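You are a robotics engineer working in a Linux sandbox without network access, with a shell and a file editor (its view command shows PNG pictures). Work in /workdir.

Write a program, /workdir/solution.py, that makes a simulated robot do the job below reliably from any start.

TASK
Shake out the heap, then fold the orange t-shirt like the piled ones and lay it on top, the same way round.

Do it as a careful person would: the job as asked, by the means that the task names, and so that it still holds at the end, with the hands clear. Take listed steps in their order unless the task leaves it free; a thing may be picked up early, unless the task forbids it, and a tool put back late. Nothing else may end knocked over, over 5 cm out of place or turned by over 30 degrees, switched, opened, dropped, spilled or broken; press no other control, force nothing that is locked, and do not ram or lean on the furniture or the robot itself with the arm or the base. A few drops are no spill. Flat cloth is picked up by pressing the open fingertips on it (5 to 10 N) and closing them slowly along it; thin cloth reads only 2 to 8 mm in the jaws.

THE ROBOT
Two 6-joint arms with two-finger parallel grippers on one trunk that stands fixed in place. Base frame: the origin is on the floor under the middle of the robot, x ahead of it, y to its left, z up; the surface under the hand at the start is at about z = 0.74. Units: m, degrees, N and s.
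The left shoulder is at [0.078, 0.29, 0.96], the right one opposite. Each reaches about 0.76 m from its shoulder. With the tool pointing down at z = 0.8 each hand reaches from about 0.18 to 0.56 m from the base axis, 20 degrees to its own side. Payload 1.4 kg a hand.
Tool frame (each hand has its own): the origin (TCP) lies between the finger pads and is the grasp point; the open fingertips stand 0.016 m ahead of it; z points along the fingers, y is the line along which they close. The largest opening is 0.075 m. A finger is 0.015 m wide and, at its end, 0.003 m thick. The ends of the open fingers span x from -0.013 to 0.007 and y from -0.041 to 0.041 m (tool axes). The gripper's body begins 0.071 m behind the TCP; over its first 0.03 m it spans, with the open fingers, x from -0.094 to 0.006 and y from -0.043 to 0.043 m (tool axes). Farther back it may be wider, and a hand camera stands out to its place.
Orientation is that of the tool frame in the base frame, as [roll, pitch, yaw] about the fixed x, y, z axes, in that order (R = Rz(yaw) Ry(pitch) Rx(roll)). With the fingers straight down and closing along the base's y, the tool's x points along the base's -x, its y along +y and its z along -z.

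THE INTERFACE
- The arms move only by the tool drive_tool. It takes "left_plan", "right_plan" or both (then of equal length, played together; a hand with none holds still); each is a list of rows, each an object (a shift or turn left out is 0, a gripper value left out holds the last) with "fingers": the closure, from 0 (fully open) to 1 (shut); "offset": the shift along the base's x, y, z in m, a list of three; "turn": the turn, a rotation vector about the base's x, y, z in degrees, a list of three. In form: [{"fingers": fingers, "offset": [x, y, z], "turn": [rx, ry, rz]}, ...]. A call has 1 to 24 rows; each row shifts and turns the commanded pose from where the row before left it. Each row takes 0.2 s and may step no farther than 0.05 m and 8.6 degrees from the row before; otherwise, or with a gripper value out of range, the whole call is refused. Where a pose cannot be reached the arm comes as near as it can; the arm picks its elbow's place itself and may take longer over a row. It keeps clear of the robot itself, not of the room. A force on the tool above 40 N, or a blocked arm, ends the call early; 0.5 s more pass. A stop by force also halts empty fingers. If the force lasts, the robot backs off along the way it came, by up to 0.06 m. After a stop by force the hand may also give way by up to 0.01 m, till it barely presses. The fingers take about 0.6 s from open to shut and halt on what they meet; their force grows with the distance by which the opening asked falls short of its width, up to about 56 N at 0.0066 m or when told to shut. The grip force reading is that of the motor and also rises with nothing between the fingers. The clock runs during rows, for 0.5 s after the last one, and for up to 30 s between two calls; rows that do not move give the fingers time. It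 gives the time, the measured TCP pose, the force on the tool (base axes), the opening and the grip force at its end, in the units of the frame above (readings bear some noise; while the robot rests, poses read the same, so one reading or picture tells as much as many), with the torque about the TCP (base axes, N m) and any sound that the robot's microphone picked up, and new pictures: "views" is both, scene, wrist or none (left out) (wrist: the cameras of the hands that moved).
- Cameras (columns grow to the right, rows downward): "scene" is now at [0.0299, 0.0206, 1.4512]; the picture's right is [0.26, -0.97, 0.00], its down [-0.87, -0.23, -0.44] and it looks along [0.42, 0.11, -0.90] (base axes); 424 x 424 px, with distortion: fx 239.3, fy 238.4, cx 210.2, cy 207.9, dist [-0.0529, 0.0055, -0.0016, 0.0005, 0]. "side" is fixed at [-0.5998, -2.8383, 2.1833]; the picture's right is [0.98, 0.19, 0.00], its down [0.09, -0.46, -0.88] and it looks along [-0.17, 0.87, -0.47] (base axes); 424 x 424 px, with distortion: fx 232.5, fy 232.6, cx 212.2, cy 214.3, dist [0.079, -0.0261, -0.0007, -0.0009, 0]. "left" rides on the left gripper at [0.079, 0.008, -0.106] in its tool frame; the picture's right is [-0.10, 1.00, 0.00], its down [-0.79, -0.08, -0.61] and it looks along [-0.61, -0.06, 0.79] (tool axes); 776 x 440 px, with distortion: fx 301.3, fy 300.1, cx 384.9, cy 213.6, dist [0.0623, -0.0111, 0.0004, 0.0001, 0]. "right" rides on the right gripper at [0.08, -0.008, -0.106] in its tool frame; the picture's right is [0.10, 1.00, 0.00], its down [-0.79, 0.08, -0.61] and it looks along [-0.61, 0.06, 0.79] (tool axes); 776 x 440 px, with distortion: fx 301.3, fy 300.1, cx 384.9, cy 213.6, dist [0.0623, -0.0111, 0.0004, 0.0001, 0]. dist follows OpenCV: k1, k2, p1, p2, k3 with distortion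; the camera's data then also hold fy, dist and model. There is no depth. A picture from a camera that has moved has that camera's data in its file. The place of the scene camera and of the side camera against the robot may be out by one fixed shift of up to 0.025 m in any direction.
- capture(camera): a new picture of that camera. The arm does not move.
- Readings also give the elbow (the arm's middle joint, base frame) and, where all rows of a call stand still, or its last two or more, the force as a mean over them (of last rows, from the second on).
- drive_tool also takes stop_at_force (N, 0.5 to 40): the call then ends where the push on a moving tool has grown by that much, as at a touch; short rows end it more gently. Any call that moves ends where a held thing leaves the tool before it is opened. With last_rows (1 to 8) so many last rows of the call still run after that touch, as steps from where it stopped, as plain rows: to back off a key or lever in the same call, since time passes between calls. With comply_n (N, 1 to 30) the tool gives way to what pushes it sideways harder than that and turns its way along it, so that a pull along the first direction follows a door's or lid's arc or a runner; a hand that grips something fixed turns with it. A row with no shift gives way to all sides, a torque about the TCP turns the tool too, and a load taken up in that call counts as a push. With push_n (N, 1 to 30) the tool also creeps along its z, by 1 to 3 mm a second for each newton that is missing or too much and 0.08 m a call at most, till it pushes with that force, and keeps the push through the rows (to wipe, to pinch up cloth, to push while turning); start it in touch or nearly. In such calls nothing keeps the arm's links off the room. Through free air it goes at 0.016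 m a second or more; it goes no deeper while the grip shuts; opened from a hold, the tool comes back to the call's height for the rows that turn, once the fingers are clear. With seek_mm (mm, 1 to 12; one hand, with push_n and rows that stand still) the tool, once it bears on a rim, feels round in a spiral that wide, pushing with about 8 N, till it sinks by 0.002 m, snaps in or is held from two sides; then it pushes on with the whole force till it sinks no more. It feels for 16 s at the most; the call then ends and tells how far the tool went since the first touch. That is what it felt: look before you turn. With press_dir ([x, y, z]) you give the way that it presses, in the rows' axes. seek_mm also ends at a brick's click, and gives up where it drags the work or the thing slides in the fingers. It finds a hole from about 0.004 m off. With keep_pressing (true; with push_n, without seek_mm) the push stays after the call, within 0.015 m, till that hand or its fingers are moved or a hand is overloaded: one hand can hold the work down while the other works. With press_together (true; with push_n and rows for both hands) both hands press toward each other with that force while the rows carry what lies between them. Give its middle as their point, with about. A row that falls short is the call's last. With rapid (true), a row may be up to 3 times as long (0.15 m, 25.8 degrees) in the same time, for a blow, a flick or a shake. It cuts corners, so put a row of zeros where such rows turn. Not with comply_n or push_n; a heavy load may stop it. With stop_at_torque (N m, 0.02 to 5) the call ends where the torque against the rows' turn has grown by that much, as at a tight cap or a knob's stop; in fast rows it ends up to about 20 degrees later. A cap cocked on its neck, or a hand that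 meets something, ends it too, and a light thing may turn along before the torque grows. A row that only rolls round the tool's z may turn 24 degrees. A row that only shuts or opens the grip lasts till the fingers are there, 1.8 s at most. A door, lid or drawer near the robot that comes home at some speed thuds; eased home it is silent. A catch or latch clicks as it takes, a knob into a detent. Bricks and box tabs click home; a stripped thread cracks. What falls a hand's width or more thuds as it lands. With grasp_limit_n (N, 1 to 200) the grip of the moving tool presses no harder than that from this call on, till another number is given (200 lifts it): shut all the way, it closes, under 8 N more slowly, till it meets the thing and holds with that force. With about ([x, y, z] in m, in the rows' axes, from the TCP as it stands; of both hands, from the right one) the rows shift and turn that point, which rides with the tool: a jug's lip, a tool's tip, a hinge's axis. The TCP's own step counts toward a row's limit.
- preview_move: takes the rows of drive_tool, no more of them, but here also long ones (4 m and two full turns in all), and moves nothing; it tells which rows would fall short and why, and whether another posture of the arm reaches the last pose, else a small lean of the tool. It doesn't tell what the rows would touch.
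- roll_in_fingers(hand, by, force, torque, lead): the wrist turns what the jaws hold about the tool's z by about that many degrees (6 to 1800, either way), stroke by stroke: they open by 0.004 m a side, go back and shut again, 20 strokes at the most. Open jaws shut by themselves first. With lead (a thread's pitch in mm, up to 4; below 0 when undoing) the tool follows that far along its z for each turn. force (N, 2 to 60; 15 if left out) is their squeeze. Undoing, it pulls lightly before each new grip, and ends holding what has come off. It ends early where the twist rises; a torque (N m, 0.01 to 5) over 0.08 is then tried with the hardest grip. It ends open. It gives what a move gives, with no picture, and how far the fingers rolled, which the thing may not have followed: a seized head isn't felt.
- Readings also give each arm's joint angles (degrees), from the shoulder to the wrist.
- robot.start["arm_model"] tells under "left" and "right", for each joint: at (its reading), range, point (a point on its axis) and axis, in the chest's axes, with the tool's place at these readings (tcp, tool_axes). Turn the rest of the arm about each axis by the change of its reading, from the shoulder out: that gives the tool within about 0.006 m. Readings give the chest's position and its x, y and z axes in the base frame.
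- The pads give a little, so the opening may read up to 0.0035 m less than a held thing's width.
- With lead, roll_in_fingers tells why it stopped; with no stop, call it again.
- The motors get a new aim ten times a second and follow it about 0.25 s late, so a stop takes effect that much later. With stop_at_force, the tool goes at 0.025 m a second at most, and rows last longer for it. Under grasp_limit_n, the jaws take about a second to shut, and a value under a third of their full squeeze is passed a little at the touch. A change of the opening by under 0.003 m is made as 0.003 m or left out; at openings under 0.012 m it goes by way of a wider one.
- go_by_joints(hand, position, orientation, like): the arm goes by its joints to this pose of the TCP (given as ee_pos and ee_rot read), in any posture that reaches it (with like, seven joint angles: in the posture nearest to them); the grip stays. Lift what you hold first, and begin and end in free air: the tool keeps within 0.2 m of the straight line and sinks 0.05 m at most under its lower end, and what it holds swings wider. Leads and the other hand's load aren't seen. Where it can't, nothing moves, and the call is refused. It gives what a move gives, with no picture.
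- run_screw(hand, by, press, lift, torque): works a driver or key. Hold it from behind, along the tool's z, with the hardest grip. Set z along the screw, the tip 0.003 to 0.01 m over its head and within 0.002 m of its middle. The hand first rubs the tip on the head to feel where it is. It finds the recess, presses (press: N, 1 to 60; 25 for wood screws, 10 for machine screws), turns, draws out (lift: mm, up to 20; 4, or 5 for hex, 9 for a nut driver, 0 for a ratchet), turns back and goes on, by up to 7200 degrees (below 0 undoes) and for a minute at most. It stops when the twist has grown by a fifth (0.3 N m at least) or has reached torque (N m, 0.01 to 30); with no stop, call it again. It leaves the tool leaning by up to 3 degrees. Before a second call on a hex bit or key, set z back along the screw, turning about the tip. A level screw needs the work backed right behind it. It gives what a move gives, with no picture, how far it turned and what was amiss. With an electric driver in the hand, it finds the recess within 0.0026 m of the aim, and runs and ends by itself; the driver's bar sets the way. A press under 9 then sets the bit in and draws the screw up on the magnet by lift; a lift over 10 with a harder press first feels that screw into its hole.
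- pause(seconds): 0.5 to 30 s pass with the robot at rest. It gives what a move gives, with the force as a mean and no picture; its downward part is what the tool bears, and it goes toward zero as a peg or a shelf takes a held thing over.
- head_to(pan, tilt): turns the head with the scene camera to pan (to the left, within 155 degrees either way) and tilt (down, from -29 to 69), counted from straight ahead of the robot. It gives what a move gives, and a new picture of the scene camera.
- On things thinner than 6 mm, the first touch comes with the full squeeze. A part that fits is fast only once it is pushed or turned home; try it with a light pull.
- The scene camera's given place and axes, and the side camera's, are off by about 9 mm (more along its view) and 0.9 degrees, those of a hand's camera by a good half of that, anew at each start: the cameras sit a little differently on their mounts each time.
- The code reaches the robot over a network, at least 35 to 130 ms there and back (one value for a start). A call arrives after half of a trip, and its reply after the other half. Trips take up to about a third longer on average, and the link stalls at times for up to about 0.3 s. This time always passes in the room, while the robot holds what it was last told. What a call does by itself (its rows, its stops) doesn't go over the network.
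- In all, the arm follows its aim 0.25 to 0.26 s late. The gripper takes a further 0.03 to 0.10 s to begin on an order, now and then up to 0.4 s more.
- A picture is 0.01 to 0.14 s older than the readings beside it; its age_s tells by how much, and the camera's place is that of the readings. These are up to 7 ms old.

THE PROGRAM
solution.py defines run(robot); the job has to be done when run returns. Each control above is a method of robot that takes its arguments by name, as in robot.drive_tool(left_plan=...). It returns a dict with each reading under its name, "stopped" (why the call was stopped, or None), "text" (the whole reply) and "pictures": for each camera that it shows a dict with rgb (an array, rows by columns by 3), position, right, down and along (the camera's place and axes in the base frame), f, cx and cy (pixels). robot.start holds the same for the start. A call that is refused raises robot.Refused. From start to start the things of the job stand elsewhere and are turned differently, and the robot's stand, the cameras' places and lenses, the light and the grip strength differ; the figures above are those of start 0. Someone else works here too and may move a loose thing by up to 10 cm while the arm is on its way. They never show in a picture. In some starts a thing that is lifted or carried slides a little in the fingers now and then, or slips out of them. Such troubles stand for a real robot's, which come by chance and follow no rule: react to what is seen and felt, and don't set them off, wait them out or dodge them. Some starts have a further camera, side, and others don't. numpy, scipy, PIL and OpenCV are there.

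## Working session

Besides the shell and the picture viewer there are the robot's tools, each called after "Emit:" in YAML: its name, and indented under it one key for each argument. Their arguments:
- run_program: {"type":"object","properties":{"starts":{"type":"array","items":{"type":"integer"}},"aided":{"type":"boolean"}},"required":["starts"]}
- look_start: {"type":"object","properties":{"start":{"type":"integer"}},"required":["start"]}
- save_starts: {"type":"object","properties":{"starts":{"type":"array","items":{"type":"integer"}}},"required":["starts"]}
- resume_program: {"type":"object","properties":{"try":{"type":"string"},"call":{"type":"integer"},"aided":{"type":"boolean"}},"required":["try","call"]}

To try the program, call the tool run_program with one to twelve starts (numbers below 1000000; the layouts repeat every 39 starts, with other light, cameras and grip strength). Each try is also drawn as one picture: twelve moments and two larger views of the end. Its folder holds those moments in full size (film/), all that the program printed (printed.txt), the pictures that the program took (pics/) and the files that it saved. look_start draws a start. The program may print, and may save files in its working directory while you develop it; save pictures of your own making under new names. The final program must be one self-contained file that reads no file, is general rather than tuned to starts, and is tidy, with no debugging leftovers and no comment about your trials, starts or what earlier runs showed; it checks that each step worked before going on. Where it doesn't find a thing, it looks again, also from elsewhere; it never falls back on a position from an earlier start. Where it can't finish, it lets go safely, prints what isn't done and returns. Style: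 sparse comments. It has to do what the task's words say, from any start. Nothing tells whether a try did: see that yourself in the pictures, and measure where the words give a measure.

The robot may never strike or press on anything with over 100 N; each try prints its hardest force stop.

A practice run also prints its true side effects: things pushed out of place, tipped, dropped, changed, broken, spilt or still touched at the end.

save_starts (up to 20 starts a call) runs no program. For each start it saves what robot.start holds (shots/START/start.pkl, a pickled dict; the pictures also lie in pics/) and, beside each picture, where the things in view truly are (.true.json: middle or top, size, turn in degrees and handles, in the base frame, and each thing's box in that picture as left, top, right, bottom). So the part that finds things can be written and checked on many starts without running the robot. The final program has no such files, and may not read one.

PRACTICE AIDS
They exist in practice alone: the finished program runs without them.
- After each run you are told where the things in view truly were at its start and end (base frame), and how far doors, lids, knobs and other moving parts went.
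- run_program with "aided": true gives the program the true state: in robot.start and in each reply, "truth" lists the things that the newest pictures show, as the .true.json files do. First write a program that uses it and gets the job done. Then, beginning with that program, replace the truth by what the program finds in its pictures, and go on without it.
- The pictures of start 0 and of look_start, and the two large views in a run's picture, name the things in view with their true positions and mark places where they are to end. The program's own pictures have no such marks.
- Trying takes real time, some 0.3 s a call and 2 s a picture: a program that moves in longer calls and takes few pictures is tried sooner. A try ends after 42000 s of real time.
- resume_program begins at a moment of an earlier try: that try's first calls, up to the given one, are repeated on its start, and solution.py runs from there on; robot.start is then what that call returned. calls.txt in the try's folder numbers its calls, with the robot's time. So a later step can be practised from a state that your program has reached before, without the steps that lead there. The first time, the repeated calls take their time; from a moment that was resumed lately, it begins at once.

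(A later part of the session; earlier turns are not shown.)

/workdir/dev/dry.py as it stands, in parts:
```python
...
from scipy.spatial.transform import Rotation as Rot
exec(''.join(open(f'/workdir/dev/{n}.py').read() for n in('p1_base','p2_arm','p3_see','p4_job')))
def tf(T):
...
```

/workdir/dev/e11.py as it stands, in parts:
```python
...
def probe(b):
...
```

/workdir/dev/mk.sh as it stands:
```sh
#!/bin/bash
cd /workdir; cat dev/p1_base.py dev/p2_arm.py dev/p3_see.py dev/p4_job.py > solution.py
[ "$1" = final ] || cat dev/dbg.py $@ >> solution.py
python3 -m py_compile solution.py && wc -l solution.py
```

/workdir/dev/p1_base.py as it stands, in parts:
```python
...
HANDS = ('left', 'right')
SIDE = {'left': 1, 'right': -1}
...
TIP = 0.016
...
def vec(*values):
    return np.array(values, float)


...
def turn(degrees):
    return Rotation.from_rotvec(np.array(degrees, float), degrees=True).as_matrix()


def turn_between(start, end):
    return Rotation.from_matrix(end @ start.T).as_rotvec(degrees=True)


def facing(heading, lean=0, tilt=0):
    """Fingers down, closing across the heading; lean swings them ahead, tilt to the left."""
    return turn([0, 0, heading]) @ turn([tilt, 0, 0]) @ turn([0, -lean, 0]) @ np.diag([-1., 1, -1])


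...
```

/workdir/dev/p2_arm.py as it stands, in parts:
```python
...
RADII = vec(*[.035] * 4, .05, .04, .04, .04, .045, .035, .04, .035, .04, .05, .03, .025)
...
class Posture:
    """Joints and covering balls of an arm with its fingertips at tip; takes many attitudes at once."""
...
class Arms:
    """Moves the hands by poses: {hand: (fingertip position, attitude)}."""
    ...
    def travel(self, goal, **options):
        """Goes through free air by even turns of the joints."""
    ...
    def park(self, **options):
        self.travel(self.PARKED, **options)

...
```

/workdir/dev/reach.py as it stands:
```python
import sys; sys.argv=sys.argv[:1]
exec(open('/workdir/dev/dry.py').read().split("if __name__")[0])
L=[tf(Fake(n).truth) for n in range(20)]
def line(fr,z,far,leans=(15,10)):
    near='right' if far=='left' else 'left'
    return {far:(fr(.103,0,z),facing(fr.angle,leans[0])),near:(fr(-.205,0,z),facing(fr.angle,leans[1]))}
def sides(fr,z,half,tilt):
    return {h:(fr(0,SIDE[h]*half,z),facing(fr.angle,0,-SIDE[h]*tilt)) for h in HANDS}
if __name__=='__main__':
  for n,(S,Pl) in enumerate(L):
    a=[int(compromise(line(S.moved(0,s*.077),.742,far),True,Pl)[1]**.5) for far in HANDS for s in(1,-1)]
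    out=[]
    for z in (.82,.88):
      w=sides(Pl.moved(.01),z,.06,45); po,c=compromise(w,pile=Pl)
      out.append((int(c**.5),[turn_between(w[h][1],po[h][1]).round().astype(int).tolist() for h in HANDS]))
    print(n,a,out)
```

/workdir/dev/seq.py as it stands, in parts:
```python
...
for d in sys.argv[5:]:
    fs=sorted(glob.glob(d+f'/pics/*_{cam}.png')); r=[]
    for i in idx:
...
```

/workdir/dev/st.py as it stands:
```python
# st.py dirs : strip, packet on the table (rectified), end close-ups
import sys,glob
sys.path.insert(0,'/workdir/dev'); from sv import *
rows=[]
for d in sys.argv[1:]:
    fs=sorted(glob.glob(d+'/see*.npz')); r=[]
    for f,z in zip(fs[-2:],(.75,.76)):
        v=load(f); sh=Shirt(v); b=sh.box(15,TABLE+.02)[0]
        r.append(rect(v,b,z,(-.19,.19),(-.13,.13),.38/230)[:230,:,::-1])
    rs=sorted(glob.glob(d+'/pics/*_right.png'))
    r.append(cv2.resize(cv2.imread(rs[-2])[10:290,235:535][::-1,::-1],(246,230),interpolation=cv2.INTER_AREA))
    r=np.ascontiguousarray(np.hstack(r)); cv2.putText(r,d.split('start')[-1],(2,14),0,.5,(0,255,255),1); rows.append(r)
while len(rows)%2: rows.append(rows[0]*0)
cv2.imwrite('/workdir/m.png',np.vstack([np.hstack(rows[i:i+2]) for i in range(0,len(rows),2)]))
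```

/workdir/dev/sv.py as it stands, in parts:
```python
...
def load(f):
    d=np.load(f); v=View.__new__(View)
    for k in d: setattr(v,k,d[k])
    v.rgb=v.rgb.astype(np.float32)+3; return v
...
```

View /workdir/m1.png

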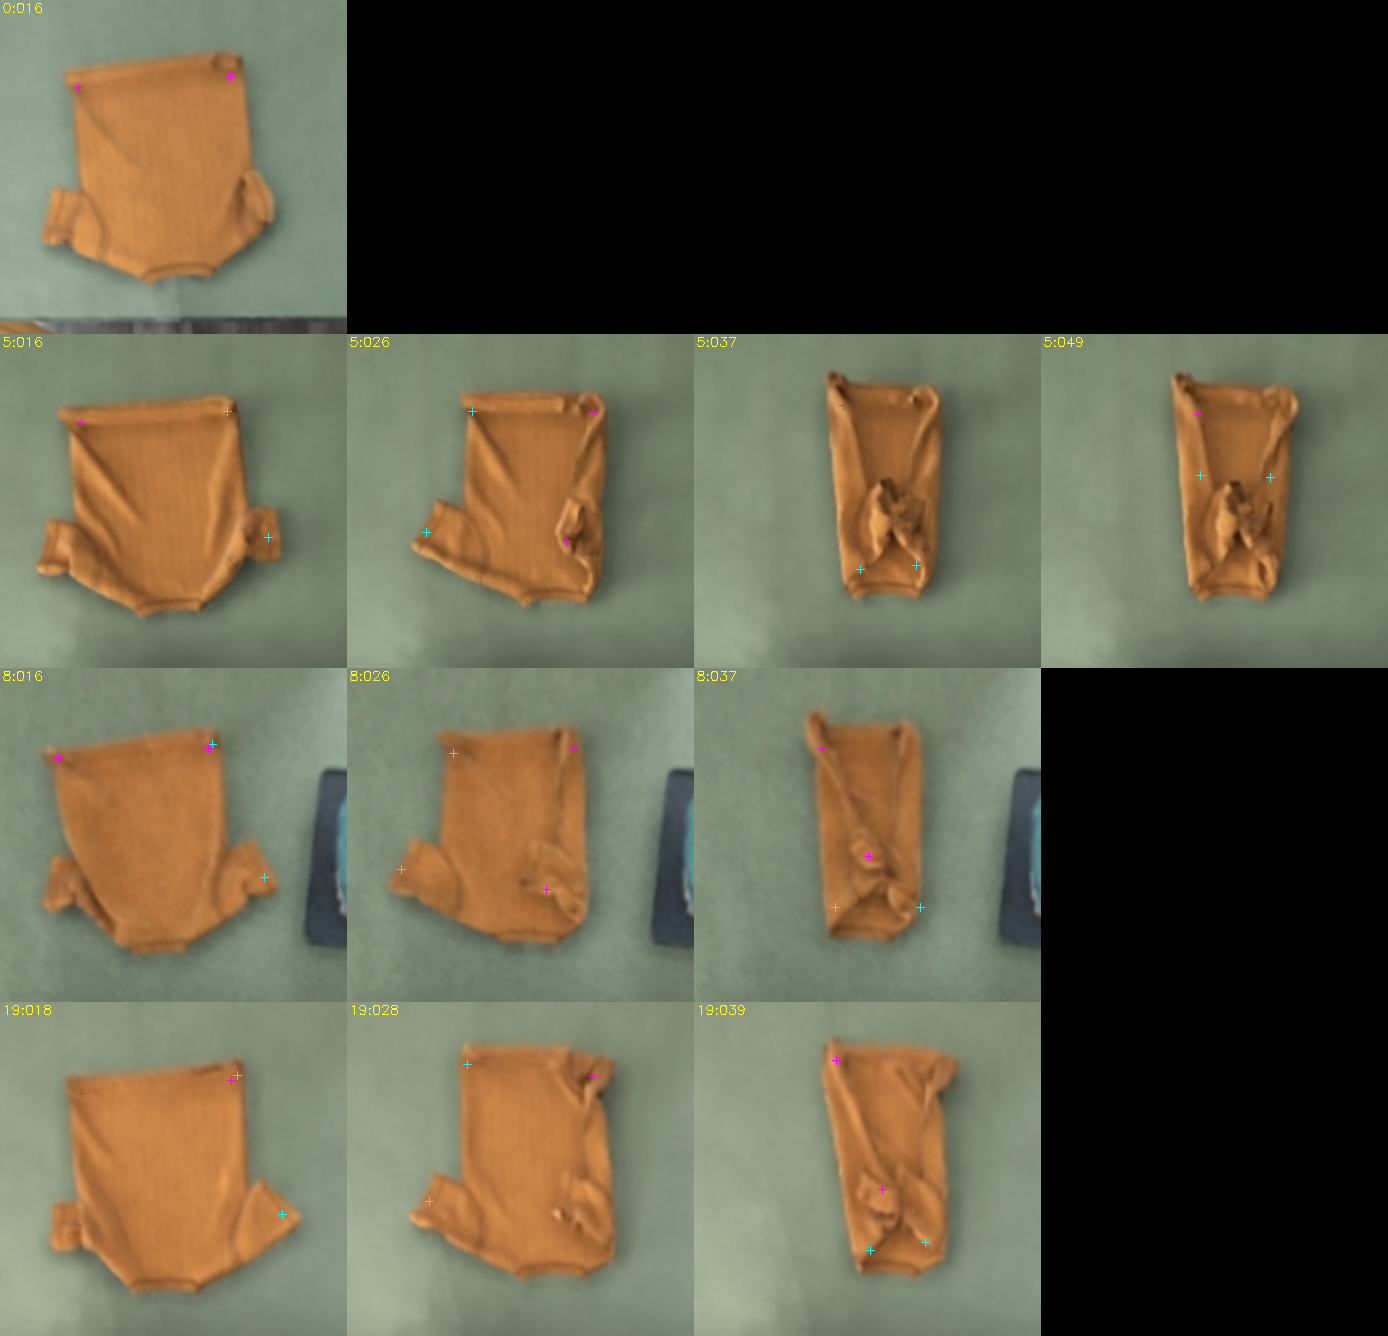

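View /workdir/m.png

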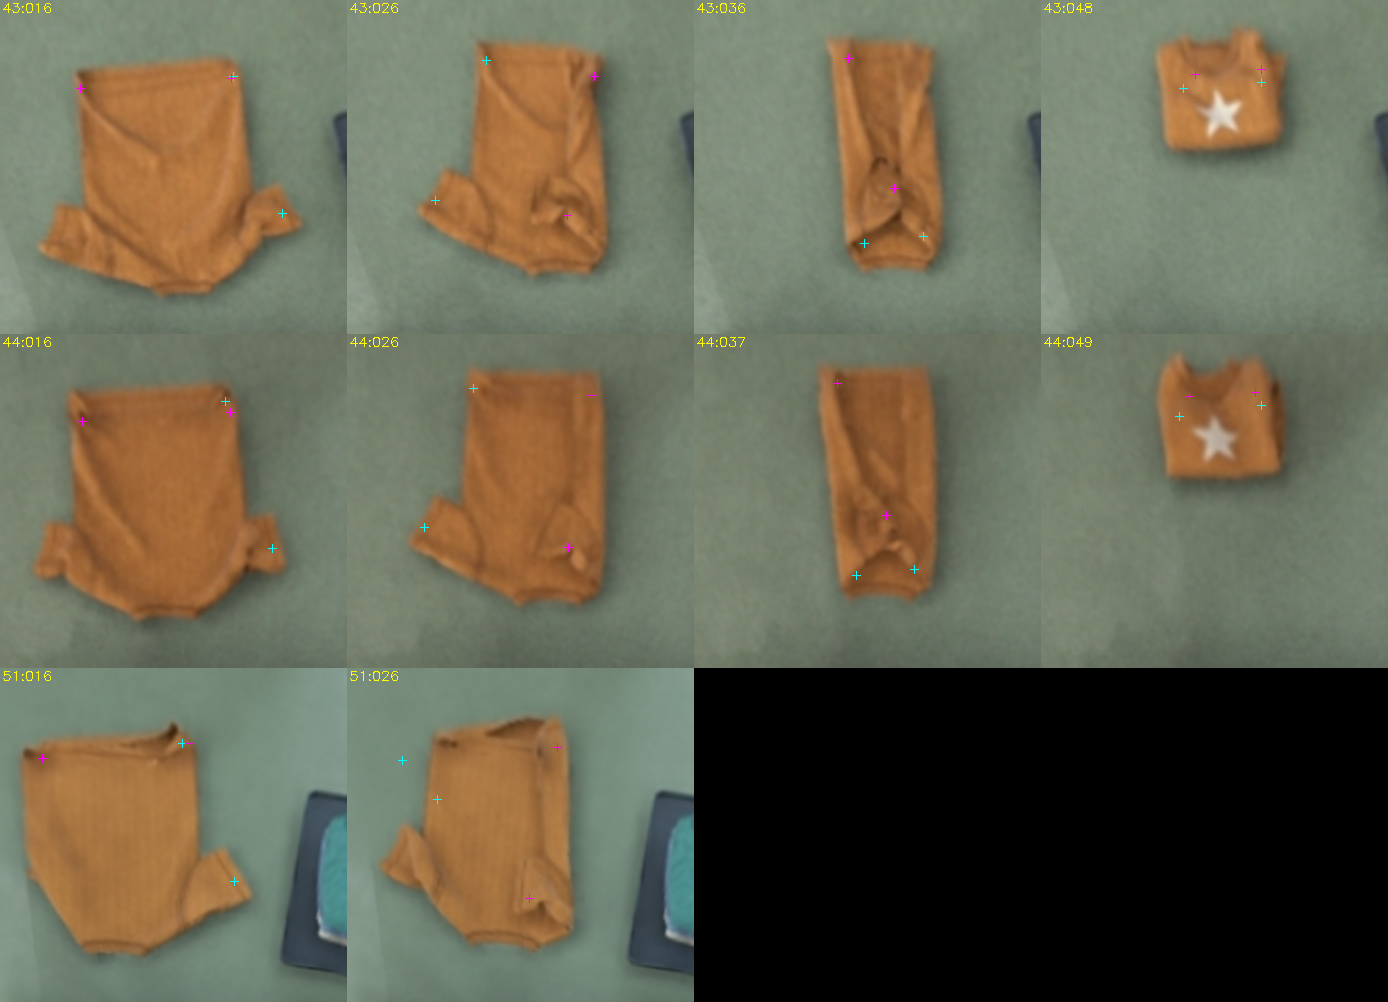

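```bash
cd /workdir && cat > dev/wp.py <<'E'
# wp.py cam cols crop 'idx,...' dirs : pictures of a camera by index
import sys,glob,cv2,numpy as np
cam,cols,idx=sys.argv[1],int(sys.argv[2]),eval(sys.argv[3]+','); ims=[]
for d in sys.argv[4:]:
    fs=sorted(glob.glob(d+f'/pics/*_{cam}.png'))
    for i in idx:
        f=fs[min(i,len(fs)-1)]; a=cv2.imread(f); a=(a[60:330,180:590] if cam!='scene' else a[90:290,90:340]).copy()
        if cam=='scene': a=cv2.resize(a,None,fx=1.4,fy=1.4)
        else: a=cv2.resize(a,None,fx=.85,fy=.85,interpolation=cv2.INTER_AREA)
        cv2.putText(a,d.split('start')[-1]+':'+f.split('/')[-1][:3],(2,14),0,.5,(0,255,255),1); ims.append(a)
while len(ims)%cols: ims.append(ims[0]*0)
cv2.imwrite('/workdir/m.png',np.vstack([np.hstack(ims[i:i+cols]) for i in range(0,len(ims),cols)]))
E
python3 dev/wp.py left 4 2,3,4,5 runs/024_start{44,43,19,8} && cp m.png m1.png;  python3 dev/st.py runs/024_start{43,44}
```

```text
(no output)
```

View /workdir/m1.png

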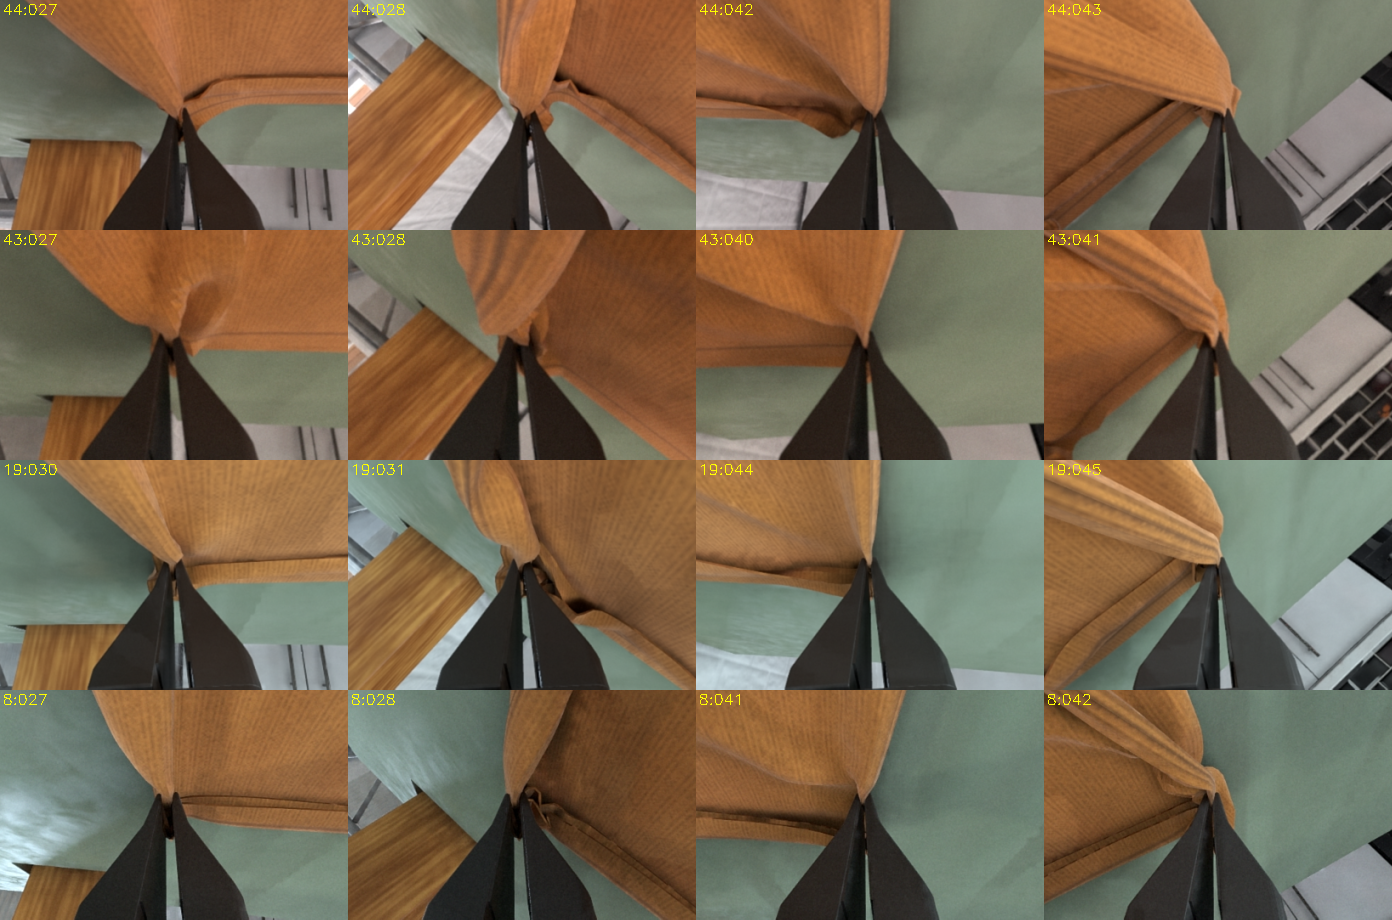

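View /workdir/m.png

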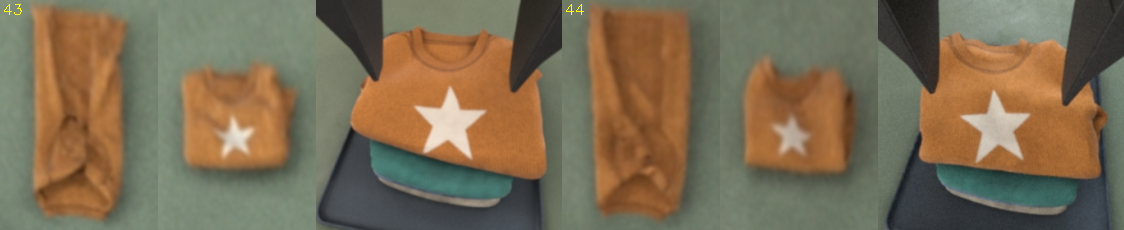

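```bash
cd /workdir && grep -h -B1 -A1 "meet the robot" runs/024_start{5,19,51}/log.txt runs/023_start52/log.txt | grep -v " T c" | cut -c1-190; grep -h "fold_over>clasp>clasp " runs/024_start{5,19,43,44}/log.txt | cut -c1-170; cat dev/reach3.py | head -50; grep -n "preview" dev/*.py | head
```

```text
043 fold_over>clasp>clasp        t=101/388 | l [0.346 0.131 0.749] e[-1 -3  4] F[-2 -1  2] g0.0151 | r [0.352 0.046 0.746] e[3 4 8] F[1 0 2] g0.0151
   !! ["right hand out of reach, approached as far as the arm can: row 5 (row 5: the arm would meet the robot's body; short by 0.003 m and 0.0 degrees)"]
--
045 fold_over>clasp>clasp        t=102/408 | l [0.327 0.115 0.752] e[ 0 -4  7] F[-1 -2  2] g0.0220 | r [0.339 0.033 0.76 ] e[ 4  7 14] F[0 0 2] g0.0222
   !! ["right hand out of reach, approached as far as the arm can: row 4 (row 4: the arm would meet the robot's body; short by 0.003 m and 0.0 degrees)"]
--
006 shake_out>take>pinch         t=15/13 | l [0.31  0.433 0.814] e[ 5 13 37] F[0 1 1] g0.0400 | r [0.219 0.197 0.821] e[ -9 -16  44] F[-2 -5  0] g0.0400
   !! ["right hand out of reach, approached as far as the arm can: row 1 (row 1: the arm would meet the robot's body; short by 0.009 m and 0.0 degrees)"]
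007 shake_out>take>pinch>press   t=18/25 | l [0.299 0.416 0.74 ] e[4 4 7] F[-2  0  9] g0.0398 | r [0.22  0.198 0.748] e[-1  5 35] F[-4 -9 13] g0.0400
--
005 shake_out>take>travel        t=14/12 | l [0.22  0.3   0.841] e[ 1  0 -1] F[-1  0  1] g0.0750 | r [0.205 0.02  0.838] e[ 23 -13  -4] F[2 2 0] g0.0750
   !! ["right hand out of reach, approached as far as the arm can: row 13 (row 13: the arm would meet the robot's body; short by 0.023 m and 6.0 degrees)"]
006 shake_out>take>travel        t=15/12 | l [0.219 0.3   0.841] e[ 0  0 -1] F[ 2  0 -1] g0.0750 | r [0.205 0.02  0.838] e[ 23 -13  -4] F[3 2 1] g0.0750
   !! ["right hand out of reach, approached as far as the arm can: row 1 (row 1: the arm would meet the robot's body; short by 0.026 m and 6.0 degrees)"]
040 fold_over>clasp>clasp        t=96/370 | l [0.35  0.158 0.794] e[3 3 1] F[0 1 2] g0.0501 | r [0.353 0.018 0.794] e[-1 -2  1] F[ 0 -2  4] g0.0498
042 fold_over>clasp>clasp        t=99/378 | l [0.354 0.127 0.764] e[7 3 4] F[0 4 3] g0.0501 | r [0.355 0.051 0.757] e[1 0 4] F[-1  0  0] g0.0498
043 fold_over>clasp>clasp        t=101/388 | l [0.346 0.131 0.749] e[-1 -3  4] F[-2 -1  2] g0.0151 | r [0.352 0.046 0.746] e[3 4 8] F[1 0 2] g0.0151
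042 fold_over>clasp>clasp        t=97/393 | l [0.329 0.146 0.796] e[4 5 2] F[0 1 2] g0.0502 | r [0.338 0.002 0.796] e[-2 -1  2] F[ 0 -2  4] g0.0505
044 fold_over>clasp>clasp        t=101/401 | l [0.331 0.109 0.765] e[4 0 4] F[0 1 2] g0.0502 | r [0.34  0.035 0.765] e[2 0 4] F[-2 -2  2] g0.0505
045 fold_over>clasp>clasp        t=102/408 | l [0.327 0.115 0.752] e[ 0 -4  7] F[-1 -2  2] g0.0220 | r [0.339 0.033 0.76 ] e[ 4  7 14] F[0 0 2] g0.0222
039 fold_over>clasp>clasp        t=95/364 | l [0.336 0.149 0.796] e[3 1 3] F[0 1 2] g0.0494 | r [0.349 0.007 0.796] e[-1 -3  2] F[ 0 -2  2] g0.0502
041 fold_over>clasp>clasp        t=98/371 | l [0.34  0.117 0.764] e[4 2 5] F[0 2 3] g0.0494 | r [0.349 0.041 0.76 ] e[2 0 4] F[ 0 -2  4] g0.0502
042 fold_over>clasp>clasp        t=100/384 | l [0.335 0.124 0.746] e[-1 -2  2] F[-2 -1  3] g0.0048 | r [0.345 0.036 0.748] e[1 4 7] F[1 1 2] g0.0045
040 fold_over>clasp>clasp        t=101/389 | l [0.339 0.164 0.795] e[4 3 2] F[0 1 2] g0.0499 | r [0.347 0.021 0.796] e[-2 -2  2] F[-2 -2  5] g0.0502
042 fold_over>clasp>clasp        t=105/396 | l [0.343 0.13  0.763] e[6 1 3] F[0 2 3] g0.0499 | r [0.348 0.054 0.757] e[ 1 -1  4] F[-1 -2  1] g0.0502
043 fold_over>clasp>clasp        t=107/408 | l [0.337 0.137 0.746] e[ 1 -1  1] F[-2 -1  2] g0.0032 | r [0.346 0.05  0.747] e[3 5 9] F[0 0 2] g0.0035
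__name__='x'
exec(open('/workdir/dev/reach.py').read())
def sidew(G,s,far,t):
    near='right' if far=='left' else 'left'
    a=np.pi*t; R=turn(G.axes[0]*(s*50*t))
    def p(al,r): return G(al,s*(.08+r*np.cos(a)),.742+.02*t+.7*r*np.sin(a))
    return {far:(p(.2,.042),R@facing(G.angle,25)),near:(p(-.035,.11),R@facing(G.angle,0))}
def c(w,level=False): return int(compromise(w,level)[1]**.5)
def ev(G):
    out=[]
    for s in(1,-1):
        out.append(min((max(c(sidew(G,s,far,0),True),c(sidew(G,s,far,1))),far[0]) for far in HANDS))
    out.append((c(opposed(G.moved(-.105),.745,.06),True),'h0'))
    out.append((c(opposed(G.moved(.18),.77,.06,-40)),'h1'))
    out.append((c(flanking(G.moved(.14),.755,.085,55)),'cl'))
    out.append((c(opposed(G.moved(.19),.755,.11,20)),'lay'))
    return out
for y in(.04,.12,.19):
  res=[]
  for A in(-60,-45,-30,-15,0,15,30):
    for x in(.34,.38,.42):
        o=ev(Frame(x,y,A)); res.append((max(o)[0],x,y,A,o))
  for r in sorted(res)[:6]: print(r)
  print()
dev/e1.py:10:    print(robot.preview_move(left_plan=[{'offset':[0,-.5,0]}],right_plan=[{'offset':[0,.5,0]}]))
dev/e11.py:42:                t=b.robot.preview_move(right_plan=rows)['text']; out.append((p,R,t))
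dev/e6.py:21:        try: D.append((st,robot.preview_move(**plans)['text']))
```

```bash
cd /workdir && sed -n 25,50p dev/e11.py; cat dev/fitc2.py | head -40
```

```text
    b.go({h:(q+UP*.08,R) for h,(q,R) in g.items()},pair(at(c1,1.0),ang,half,25,25),pair(at(c1,1.12),ang,half,30,30),speed=.2,tag='lift'); b.truth()
    hi=arrange(pair(at(c1,1.14),ang,half,30,30)); lo={h:(p-UP*.045,R) for h,(p,R) in hi.items()}
    b.play([hi,lo]*3+[lo]*2,views='scene',tag='shake',rapid=True); b.truth()
    h0=.085; e=m+ax*(h0+.02); H=TABLE+v
    b.go(*[pair(at(c1+(e-c1)*t,H+.035),ang+(A-ang)*t,half,30+10*t,30-30*t) for t in (.25,.5,.75,1)],speed=.2,rate=40,hold=1,views='scene',tag='turn'); b.truth()
    def w(d,z): return pair(at(m+ax*(h0+d),z),A,half,35,-5)
    b.go(w(-.03,H-.03),w(-.085,H-.045),w(-.175,TABLE+.17),speed=.14,views='scene',tag='lay1'); b.truth()
    b.go(w(-.15,TABLE+.13),w(-.08,TABLE+.09),w(-.34+v,TABLE+.022),speed=.12,views='scene',tag='lay2'); b.truth()
    return release(b)
def probe(b):
    b.go({'left':(V(.25,.55,1.0),facing(30,10)),'right':(V(.36,-.1,.92),facing(0,10))})
    out=[]
    for y in (-.2,-.08,0,.08):
        for z in (.76,.85,1.0):
            for R in (facing(0,0),facing(-70,-20),facing(-70,25),facing(45,20),facing(20,40),facing(90,0)):
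                p0,R0=b.cmd['right']; p=V(.36,y,z)
                rows=[{'offset':(p-TIP*R[:,2]-p0+TIP*R0[:,2]).tolist(),'turn':rvec(R@R0.T).tolist()}]+[{'offset':[-.015,0,0]}]*20
                t=b.robot.preview_move(right_plan=rows)['text']; out.append((p,R,t))
    pickle.dump(out,open('probe.pkl','wb'))
def run(robot):
    b=Bot(robot); ang,P=frame(b.truth()); pc,pa=pile(b)
    b.r=robot.head_to(pan=-5,tilt=62)
    k=START//39; A=-65
    if k==3: return probe(b)
    m=V(.42,max(.03,pc[1]+.29),0)
    if k==2: J1(b,ang,P,m,A,.11,.175)
import pickle,numpy as np
from scipy.optimize import minimize
X,Y=pickle.load(open('/tmp/xy.pkl','rb')); Y=np.array(Y)
def pts(o,w):
    p,R,P,A=o
    z=R[:,2];x=R[:,0];y=R[:,1]
    L=[P[2]*.5+P[3]*.5,P[2]*.25+P[3]*.75,P[3],(P[3]+P[4])/2,P[4],P[5],P[5]+z*.04,p-z*.10,p-z*.045,p-z*.122+x*.08,p-z*.10-x*.06,P[3]+A[3]*.03,P[3]-A[3]*.03,P[4]-A[4]*.07]
    return np.array(L)
Pl=np.array([pts(x[0],0) for x in X]);Pr=np.array([pts(x[1],0) for x in X])
D=np.linalg.norm(Pl[:,:,None]-Pr[:,None],axis=-1)
def gap(r): return (D-r[:,None]-r[None]).reshape(len(D),-1).min(1)
r0=np.array([.04,.04,.045,.04,.045,.04,.04,.045,.03,.03,.03,.04,.04,.03])
def loss(r):
    g=gap(r); s=np.where(Y==1,g,-g)
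    return np.log1p(np.exp(np.clip(s/.004,-50,50))).sum()+200*((r-r0)**2).sum()
res=minimize(loss,r0,method='Powell'); r=res.x; g=gap(r)
print(r.round(3),res.fun)
print('blocked gaps',np.sort(g[Y==1]).round(3))
print('free smallest',np.sort(g[Y==0])[:50].round(3))
```

```bash
cd /workdir && cat > dev/probe.py <<'E'
def run(robot):
    a = Arms(robot); a.park(); out = []; rng = np.random.default_rng(0)
    def fam(hand, kind):
        s = SIDE[hand]
        if kind == 0: return turn([0, 0, -rng.uniform(15, 45)]) @ facing(0, rng.uniform(-15, 15), rng.uniform(40, 65)) @ turn([0, 0, 180 + rng.uniform(0, 40)])
        if kind == 1: return facing(-s * rng.uniform(55, 125), rng.uniform(-25, 45), rng.uniform(-8, 8))
        return turn([0, 0, rng.uniform(-20, 20)]) @ facing(0, rng.uniform(-15, 15), -s * rng.uniform(30, 65))
    for hand, kind, x0, n in (('right', 0, .42, 110), ('right', 1, .33, 130), ('right', 2, .38, 40), ('left', 1, .33, 70), ('left', 2, .38, 50)):
        s = SIDE[hand]; first = True
        for i in range(n):
            while True:
                R = fam(hand, kind); p = vec(x0, rng.uniform(-.1, .22) if s < 0 else rng.uniform(.08, .42), rng.choice([.735, .75, .78, .84]))
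                if min(Posture(hand, p - vec(d, 0, 0), R).slack for d in (0, .05, .1)) > 3: break
            if first: a.park(); a.travel({hand: (vec(x0, p[1], .86), R)}); first = False
            p0, R0 = a.aim[hand]
            rows = [{'offset': (p - p0 - TIP * (R - R0)[:, 2]).tolist(), 'turn': turn_between(R0, R).tolist()}] + [{'offset': [-.007, 0, 0]}] * 23
            out.append((hand, kind, p, R, robot.preview_move(**{hand + '_plan': rows})['text']))
    pickle.dump(out, open('probe.pkl', 'wb'))
E
dev/mk.sh dev/probe.py
```

```text
861 solution.py
```

Emit:
run_program:
  starts: [0]
  aided: true

```text
start 0: the program ran to its end; ended at 57 s after 411 calls; force stops 0; side effects: none; picture: runs/025_start0/film.png
truly, at the start (base frame, m): orange baby t-shirt middle [0.484, 0.076, 0.742], its own corners (two of the hem, then the upper outer ends) [[0.283, 0.18, 0.742], [0.325, -0.085, 0.744], [0.602, -0.117, 0.743], [0.538, 0.296, 0.743]], the middle of its top edge [0.643, 0.1, 0.742], 100% lying open; folded teal t-shirt middle [0.426, -0.403, 0.794], turned -96.0 degrees; folded blue t-shirt middle [0.429, -0.406, 0.774], turned -96.0 degrees; folded cream t-shirt middle [0.426, -0.41, 0.754], turned -97.0 degrees; clothes tray middle [0.428, -0.403, 0.746], turned -96.0 degrees
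truly, at the end (base frame, m): orange baby t-shirt middle [0.484, 0.076, 0.742], its own corners (two of the hem, then the upper outer ends) [[0.283, 0.18, 0.742], [0.325, -0.085, 0.744], [0.602, -0.117, 0.743], [0.538, 0.296, 0.743]], the middle of its top edge [0.643, 0.1, 0.742], 100% lying open; folded teal t-shirt middle [0.426, -0.403, 0.794], turned -96.0 degrees; folded blue t-shirt middle [0.429, -0.406, 0.774], turned -96.0 degrees; folded cream t-shirt middle [0.426, -0.41, 0.754], turned -97.0 degrees; clothes tray middle [0.428, -0.403, 0.746], turned -96.0 degrees
```

```bash
cd /workdir && cat > /tmp/f.py <<'E'
import pickle,re,collections
exec(''.join(open(f'/workdir/dev/{n}.py').read() for n in('p1_base','p2_arm')))
D=pickle.load(open('/workdir/runs/025_start0/probe.pkl','rb'))
print(D[0][4][:500]); print(collections.Counter(re.sub(r'[\d.]+','#',m) for d in D for m in re.findall(r'row \d+: ([^;)]*)',d[4])[:1]))
rows=[]
for h,k,p,R,t in D:
    m=re.search(r'row (\d+): ([^;)]*)',t)
    if m and 'body' in m[2]: n=int(m[1]); q=p-vec(.007*(n-1.5),0,0); kind=1 if n>1 else 2
    else: n=int(m[1]) if m else 25; q=p-vec(.007*(n-2),0,0); kind=0
    a=Posture(h,q,R); tr=(np.hypot(np.maximum(a.balls[-7:,0]-.175,0),np.maximum(a.balls[-7:,2]-.865,0))-RADII[-7:])
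    rows.append((h,k,kind,q,R,tr.min(),tr.argmin(),a))
for h in HANDS:
  for k in range(3):
    b=[r for r in rows if r[:3]==(h,k,1)]; f=[r for r in rows if r[:3]==(h,k,0)]
    if b or f: print(h,k,'blocked',len(b),np.percentile([r[5]*1e3 for r in b] or [0],[0,25,50,75,100]).round(),'free',len(f),np.percentile([r[5]*1e3 for r in f] or [0],[0,25,50]).round(), 'y', np.percentile([r[3][1] for r in b] or [0],[0,100]).round(2),'first',sum(r[:3]==(h,k,2) for r in rows))
pickle.dump([r[:5] for r in rows],open('/tmp/rows.pkl','wb'))
for r in sorted([r for r in rows if r[2]==1],key=lambda r:-r[5])[::6]: print(r[0],r[1],r[3].round(3),round(r[5]*1e3),r[6],r[7].joints.round(),r[7].balls[8].round(2))
E
python3 /tmp/f.py
```

```text
right hand would fall short: row 20, 21, 22, 23, 24 (row 20: the arm would meet the robot's body; short by 0.007 m and 0.0 degrees; no clear posture reaches the last pose from here)
Counter({"the arm would meet the robot's body": 355})
left 1 blocked 70 [-25.   1.   7.  10.  17.] free 0 [0. 0. 0.] y [0.08 0.42] first 0
left 2 blocked 26 [-25. -21. -18. -15.  32.] free 24 [-25. -18.   5.] y [0.08 0.36] first 0
right 0 blocked 104 [-22.  -9.   1.  16.  50.] free 6 [18. 20. 23.] y [-0.1   0.22] first 0
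right 1 blocked 130 [-25.   1.   6.  11.  22.] free 0 [0. 0. 0.] y [-0.1  0.2] first 0
right 2 blocked 25 [-25. -21. -17. -15. -10.] free 15 [-16. -13.   3.] y [-0.1   0.22] first 0
right 0 [ 0.382 -0.023  0.735] 50 0 [ 48.  49. 146. -70.  -2. -88.] [ 0.2  -0.14  0.88]
right 0 [0.36  0.093 0.735] 39 0 [ 58.  53. 130. -67.  -4. -57.] [ 0.21 -0.06  0.87]
right 0 [0.346 0.11  0.75 ] 27 0 [ 63.  49. 128. -57. -10. -60.] [ 0.19 -0.04  0.89]
left 2 [0.25  0.232 0.84 ] 22 6 [ 25.   0. 154.  24. -51.   2.] [0.23 0.38 1.03]
right 0 [0.346 0.087 0.75 ] 18 0 [ 65.  47. 129. -55. -21. -45.] [ 0.18 -0.04  0.9 ]
left 1 [0.264 0.137 0.78 ] 17 4 [-46.  12. 137.  27.  -2.  75.] [0.23 0.12 1.04]
right 0 [0.284 0.14  0.84 ] 16 4 [ 66.  25. 128. -22.   6. -84.] [ 0.18 -0.03  1.01]
right 1 [0.215 0.013 0.78 ] 15 5 [ 61.  37.  99.  44.   7. -12.] [0.25 0.04 1.04]
right 1 [0.228 0.119 0.78 ] 15 6 [ 65.  35. 104.  14.  10. -14.] [0.22 0.04 1.03]
right 1 [0.228 0.151 0.78 ] 14 6 [69. 54. 68. 47.  4. -8.] [0.23 0.14 1.04]
right 1 [ 0.208 -0.092  0.84 ] 13 5 [ 46.  -8. 142.  30.  25. -65.] [ 0.2  -0.16  1.09]
left 1 [0.228 0.326 0.78 ] 13 4 [ -6.  -0. 153.  32.   0.  89.] [0.24 0.28 1.04]
right 1 [0.228 0.03  0.78 ] 12 4 [ 55.  19. 141. -17.  23. -25.] [ 0.2 -0.1  1. ]
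right 0 [0.318 0.149 0.735] 11 4 [ 66.  50. 121. -45.  -4. -75.] [ 0.19 -0.01  0.9 ]
right 1 [0.215 0.026 0.84 ] 11 5 [ 74.  43.  78.  71. -10. -40.] [0.18 0.13 1.08]
right 1 [ 0.208 -0.069  0.84 ] 11 5 [ 65.  31.  99.  66.  -6. -23.] [0.22 0.05 1.07]
left 1 [0.2  0.39 0.84] 10 5 [ 19.  -9. 142.  54.  -1.  88.] [0.25 0.36 1.09]
left 1 [0.215 0.243 0.75 ] 9 4 [-42.  29. 136.  36.  11.  38.] [0.26 0.12 0.97]
left 1 [0.222 0.215 0.735] 9 4 [-20.  11. 156.  10. -20.  64.] [0.23 0.24 0.99]
left 1 [0.2  0.13 0.84] 9 5 [-47.   1. 133.  43. -11.  30.] [0.22 0.12 1.1 ]
left 1 [0.2  0.1  0.84] 8 5 [-45.  -7. 141.  33. -25.  57.] [0.21 0.15 1.09]
right 1 [0.208 0.003 0.84 ] 8 5 [ 59.   8. 127.  21.  13. -15.] [ 0.2  -0.07  1.09]
right 1 [0.222 0.041 0.78 ] 7 6 [ 62.  31. 108.  28.   8. -13.] [0.23 0.02 1.04]
right 1 [ 0.236 -0.048  0.78 ] 6 4 [ 57.  12. 139.   7.   3. -29.] [ 0.19 -0.09  1.03]
left 1 [0.222 0.384 0.78 ] 6 4 [ -1.  -1. 158.  22.  14.  78.] [0.23 0.3  1.02]
right 1 [0.215 0.13  0.84 ] 5 5 [ 71.  24. 109.  12.   1. -16.] [0.17 0.03 1.08]
right 1 [ 0.208 -0.054  0.84 ] 5 5 [ 58.  -2. 137.  23.   7. -26.] [ 0.18 -0.11  1.09]
right 0 [0.304 0.068 0.84 ] 5 4 [ 69.  22. 138. -32. -19. -69.] [ 0.15 -0.06  1.  ]
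left 1 [0.222 0.155 0.75 ] 5 4 [-40.  12. 147.  14. -12.  46.] [0.23 0.16 1.01]
left 1 [0.228 0.281 0.78 ] 4 6 [ 16.  -0. 155.  32. -34.  95.] [0.23 0.35 1.03]
right 0 [0.312 0.145 0.735] 3 2 [ 70.  49. 117. -37. -17. -49.] [0.18 0.02 0.91]
left 1 [0.222 0.383 0.735] 3 4 [ 18.  12. 155.  19.  -4. 110.] [0.24 0.36 0.99]
right 0 [0.312 0.047 0.735] 2 2 [ 64.  43. 141. -55. -12. -55.] [ 0.17 -0.08  0.91]
left 1 [0.278 0.156 0.75 ] 1 4 [-57.  29. 133.  23.  21.  63.] [0.21 0.07 0.98]
right 1 [ 0.228 -0.053  0.75 ] 1 6 [ 51.  19. 138.   4.  11. -19.] [ 0.22 -0.1   1.01]
right 0 [0.339 0.055 0.735] 0 0 [ 67.  46. 127. -36. -26. -76.] [ 0.18 -0.03  0.91]
right 0 [0.284 0.188 0.78 ] -2 4 [ 66.  43. 121. -43.  10. -70.] [ 0.19 -0.    0.93]
left 1 [0.222 0.4   0.75 ] -3 6 [ 20.  10. 152.  21.  -2.  89.] [0.25 0.37 1.01]
right 1 [ 0.264 -0.029  0.735] -4 4 [ 67.  50.  95.  48. -16. -51.] [0.22 0.08 0.96]
right 0 [0.29  0.127 0.78 ] -5 4 [ 64.  38. 135. -50.   7. -75.] [ 0.18 -0.05  0.93]
left 1 [0.215 0.175 0.84 ] -6 6 [-13. -30. 162.  27. -39.  61.] [0.17 0.27 1.07]
right 0 [0.298 0.051 0.78 ] -8 4 [ 64.  27. 138. -26.  -5. -80.] [ 0.17 -0.07  0.97]
right 1 [0.208 0.003 0.735] -9 6 [61. 47. 95. 45.  6. -3.] [0.26 0.06 0.98]
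right 0 [0.298 0.198 0.78 ] -10 4 [ 73.  47. 111. -35. -16. -50.] [0.16 0.04 0.93]
right 2 [ 0.286 -0.064  0.75 ] -10 6 [ 22.  32. 147. -29.  38.  37.] [ 0.27 -0.21  0.94]
right 2 [0.286 0.103 0.75 ] -11 6 [ 48.  41. 125. -28.  22.  61.] [ 0.27 -0.07  0.93]
right 1 [ 0.222 -0.078  0.78 ] -13 6 [ 51.  12. 137.  16.   6.  -4.] [ 0.22 -0.1   1.04]
left 2 [0.264 0.148 0.735] -15 6 [ -0.  41. 140.  -1. -56.   1.] [0.31 0.3  0.91]
right 1 [0.242 0.081 0.735] -15 6 [ 68.  36. 118.  -4.  -7.  -4.] [0.19 0.01 0.98]
right 1 [ 0.228 -0.099  0.735] -16 6 [ 54.  28. 128.  22.  -4.  -9.] [ 0.23 -0.06  0.99]
left 2 [0.25  0.121 0.75 ] -17 6 [ -8.  37. 139.   2. -54.  -4.] [0.31 0.26 0.93]
right 2 [0.264 0.047 0.735] -17 6 [ 37.  53. 136. -58.  44.  63.] [ 0.26 -0.15  0.87]
right 0 [0.29  0.136 0.75 ] -18 4 [ 71.  43. 119. -25. -12. -73.] [0.17 0.01 0.94]
left 2 [0.258 0.09  0.75 ] -18 6 [-18.  31. 144. -11. -44. -17.] [0.29 0.23 0.95]
left 2 [0.258 0.084 0.735] -20 6 [-17.  38. 144. -19. -46. -30.] [0.28 0.23 0.92]
right 1 [ 0.222 -0.052  0.735] -21 6 [ 60.  43. 105.  42.  -6.   3.] [0.25 0.03 0.98]
right 1 [0.236 0.164 0.78 ] -23 6 [72. 49. 77. 34. -8.  6.] [0.2  0.13 1.04]
right 2 [0.236 0.004 0.78 ] -23 6 [ 37.  27. 138. -13.  38.  42.] [ 0.27 -0.14  0.97]
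right 1 [0.228 0.105 0.75 ] -25 6 [ 66.  39. 105.  13.   2.   7.] [0.21 0.04 1.  ]
left 2 [0.236 0.362 0.75 ] -25 6 [ 36.  37. 123.  46. -26.  42.] [0.32 0.49 0.96]
```

```bash
cd /workdir && cat > /tmp/g.py <<'E'
import pickle
exec(''.join(open(f'/workdir/dev/{n}.py').read() for n in('p1_base','p2_arm')))
rows=[r for r in pickle.load(open('/tmp/rows.pkl','rb')) if r[2]<2]
B=np.array([Posture(h,q,R).balls for h,k,kind,q,R in rows]); blk=np.array([r[2]==1 for r in rows]); K=np.array([r[1] for r in rows])
def cl(x,B=B):
    X,Z0,Z1=x[:3]; r=RADII+np.r_[np.zeros(7),x[3:]]
    dx=B[...,0]-X; dz=np.maximum(B[...,2]-Z1,Z0-B[...,2])
    return (np.hypot(np.maximum(dx,0),np.maximum(dz,0))+np.minimum(np.maximum(dx,dz),0)-r)[:,7:]
def res(x,reg):
    c=cl(x).min(1); return np.r_[np.where(blk,c,np.minimum(c,0))*200,x[3:]*reg]
for reg in (1e5,60):
  best=min((least_squares(res,np.r_[.165,z0,z1,np.zeros(9)],args=(reg,),loss='soft_l1') for z0 in (.7,.8,.83) for z1 in (.85,.88,.9)),key=lambda f:f.cost)
  x=best.x; c=cl(x); print(x.round(3),best.cost)
  for k in range(3): print(k,np.percentile(c.min(1)[blk&(K==k)]*1e3,[0,10,50,90,100]).round(),np.bincount(c.argmin(1)[blk&(K==k)],minlength=9))
for i in np.argsort(-c.min(1)*blk)[:8]: print(rows[i][:2],rows[i][3].round(3),(c[i]*1e3).round(),Posture(rows[i][0],*rows[i][3:]).joints.round())
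E
python3 /tmp/g.py
```

```text
[ 0.18   0.853  0.865  0.    -0.    -0.    -0.    -0.     0.     0.
  0.    -0.   ] 468.5428081338836
0 [-26. -19. -10.  13.  16.] [ 0 26  2  0 21  0 54  0  1]
1 [-29. -10.   3.  10.  18.] [ 0  0  0  0  1  1 98 51 49]
2 [-29. -23.   0.  33.  38.] [ 0  1  0  0  0  0  0  1 49]
[ 0.183  0.791  0.876 -0.007 -0.024 -0.008 -0.    -0.012 -0.005 -0.003
 -0.005 -0.027] 271.15144956593895
0 [-27. -20.  -5.   4.   9.] [ 1 20  4  0  0  0 79  0  0]
1 [-20.  -6.   2.  10.  17.] [  0   0   0   0   0   0 115  59  26]
2 [-17.  -7.   2.   8.  27.] [ 0  0  0  0  0  0  0  2 49]
('left', 2) [0.244 0.227 0.84 ] [196. 178. 135. 144.  92.  73.  58.  27.  63.] [ 11.  -6. 148.  33. -34.  -5.]
('left', 2) [0.25  0.232 0.84 ] [169. 138.  87.  95.  57.  43.  35.  25.  37.] [ 25.   0. 154.  24. -51.   2.]
('right', 1) [0.236 0.161 0.735] [113. 101.  90.  93.  56.  39.  17.  46. 132.] [ 61.  49.  94.  14.  33. -58.]
('right', 1) [0.242 0.128 0.735] [125. 117.  86.  87.  52.  36.  16.  47. 125.] [ 63.  51.  84.  33.  21. -54.]
('right', 1) [0.242 0.08  0.735] [132. 120.  88.  89.  52.  36.  16.  48. 131.] [ 60.  45.  95.  32.  21. -60.]
('left', 1) [0.222 0.4   0.75 ] [154. 124.  86.  97.  40.  24.  13.  15.  15.] [ 20.  10. 152.  21.  -2.  89.]
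('right', 1) [0.228 0.151 0.78 ] [152. 149.  94.  92.  55.  33.  13.  20.  29.] [69. 54. 68. 47.  4. -8.]
('left', 1) [0.228 0.193 0.735] [143. 105.  77.  89.  34.  22.  12.  19.  14.] [-29.  12. 155.   4. -13.  39.]
```

```bash
cd /workdir && cat > /tmp/g.py <<'E'
import pickle
exec(''.join(open(f'/workdir/dev/{n}.py').read() for n in('p1_base','p2_arm')))
rows=[r for r in pickle.load(open('/tmp/rows.pkl','rb')) if r[2]<2]
B=np.array([Posture(h,q,R).balls for h,k,kind,q,R in rows]); blk=np.array([r[2]==1 for r in rows]); K=np.array([r[1] for r in rows])
Q=np.array([r[3] for r in rows]); RR=np.array([r[4] for r in rows])
H0=np.array([[-.07,.03,-.1,.02],[0,.035,-.09,.02],[.07,0,-.12,.02],[0,0,-.045,.025],[-.044,0,-.16,.03]])
def cl(x):
    X,Z0,Z1=x[:3]; H=H0+x[3:23].reshape(5,4); H=np.vstack([H,H[:2]*(1,-1,1,1)])
    P=np.concatenate([B[:,8:11],Q[:,None]+np.einsum('nij,kj->nki',RR,H[:,:3])],1); r=np.r_[RADII[8:11]+x[23:],H[:,3]]
    dx=P[...,0]-X; dz=np.maximum(P[...,2]-Z1,Z0-P[...,2])
    return (np.hypot(np.maximum(dx,0),np.maximum(dz,0))+np.minimum(np.maximum(dx,dz),0)-r)
def res(x,reg):
    c=cl(x).min(1); return np.r_[np.where(blk,c,np.minimum(c,0))*300,x[3:]*reg]
rng=np.random.default_rng(0)
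best=min((least_squares(res,np.r_[.17,z0,z1,rng.normal(0,.005,23)],args=(40,),loss='soft_l1',max_nfev=60) for z0 in (.7,.78,.82) for z1 in (.85,.87,.89)),key=lambda f:f.cost)
x=best.x; c=cl(x); print(x[:3].round(3),(H0+x[3:23].reshape(5,4)).round(3),(RADII[8:11]+x[23:]).round(3),best.cost)
for k in range(3): print(k,np.percentile(c.min(1)[blk&(K==k)]*1e3,[0,10,50,90,100]).round(),np.bincount(c.argmin(1)[blk&(K==k)],minlength=10))
E
python3 /tmp/g.py
```

```text
[0.161 0.802 0.858] [[-0.075  0.041 -0.078  0.027]
 [-0.008  0.016 -0.076  0.05 ]
 [ 0.097  0.001 -0.13   0.006]
 [-0.012 -0.001 -0.037  0.049]
 [-0.042 -0.003 -0.193  0.032]] [0.047 0.035 0.04 ] 114.13746375959138
0 [-5. -2. -0.  2.  5.] [23  0  0 62  2  0  0 17  0  0]
1 [-6. -3. -0.  3.  9.] [ 0  0  0 44 45  9 48  0 16 38]
2 [-10.  -3.   1.   7.  32.] [ 0  0  0  0  3 48  0  0  0  0]
```

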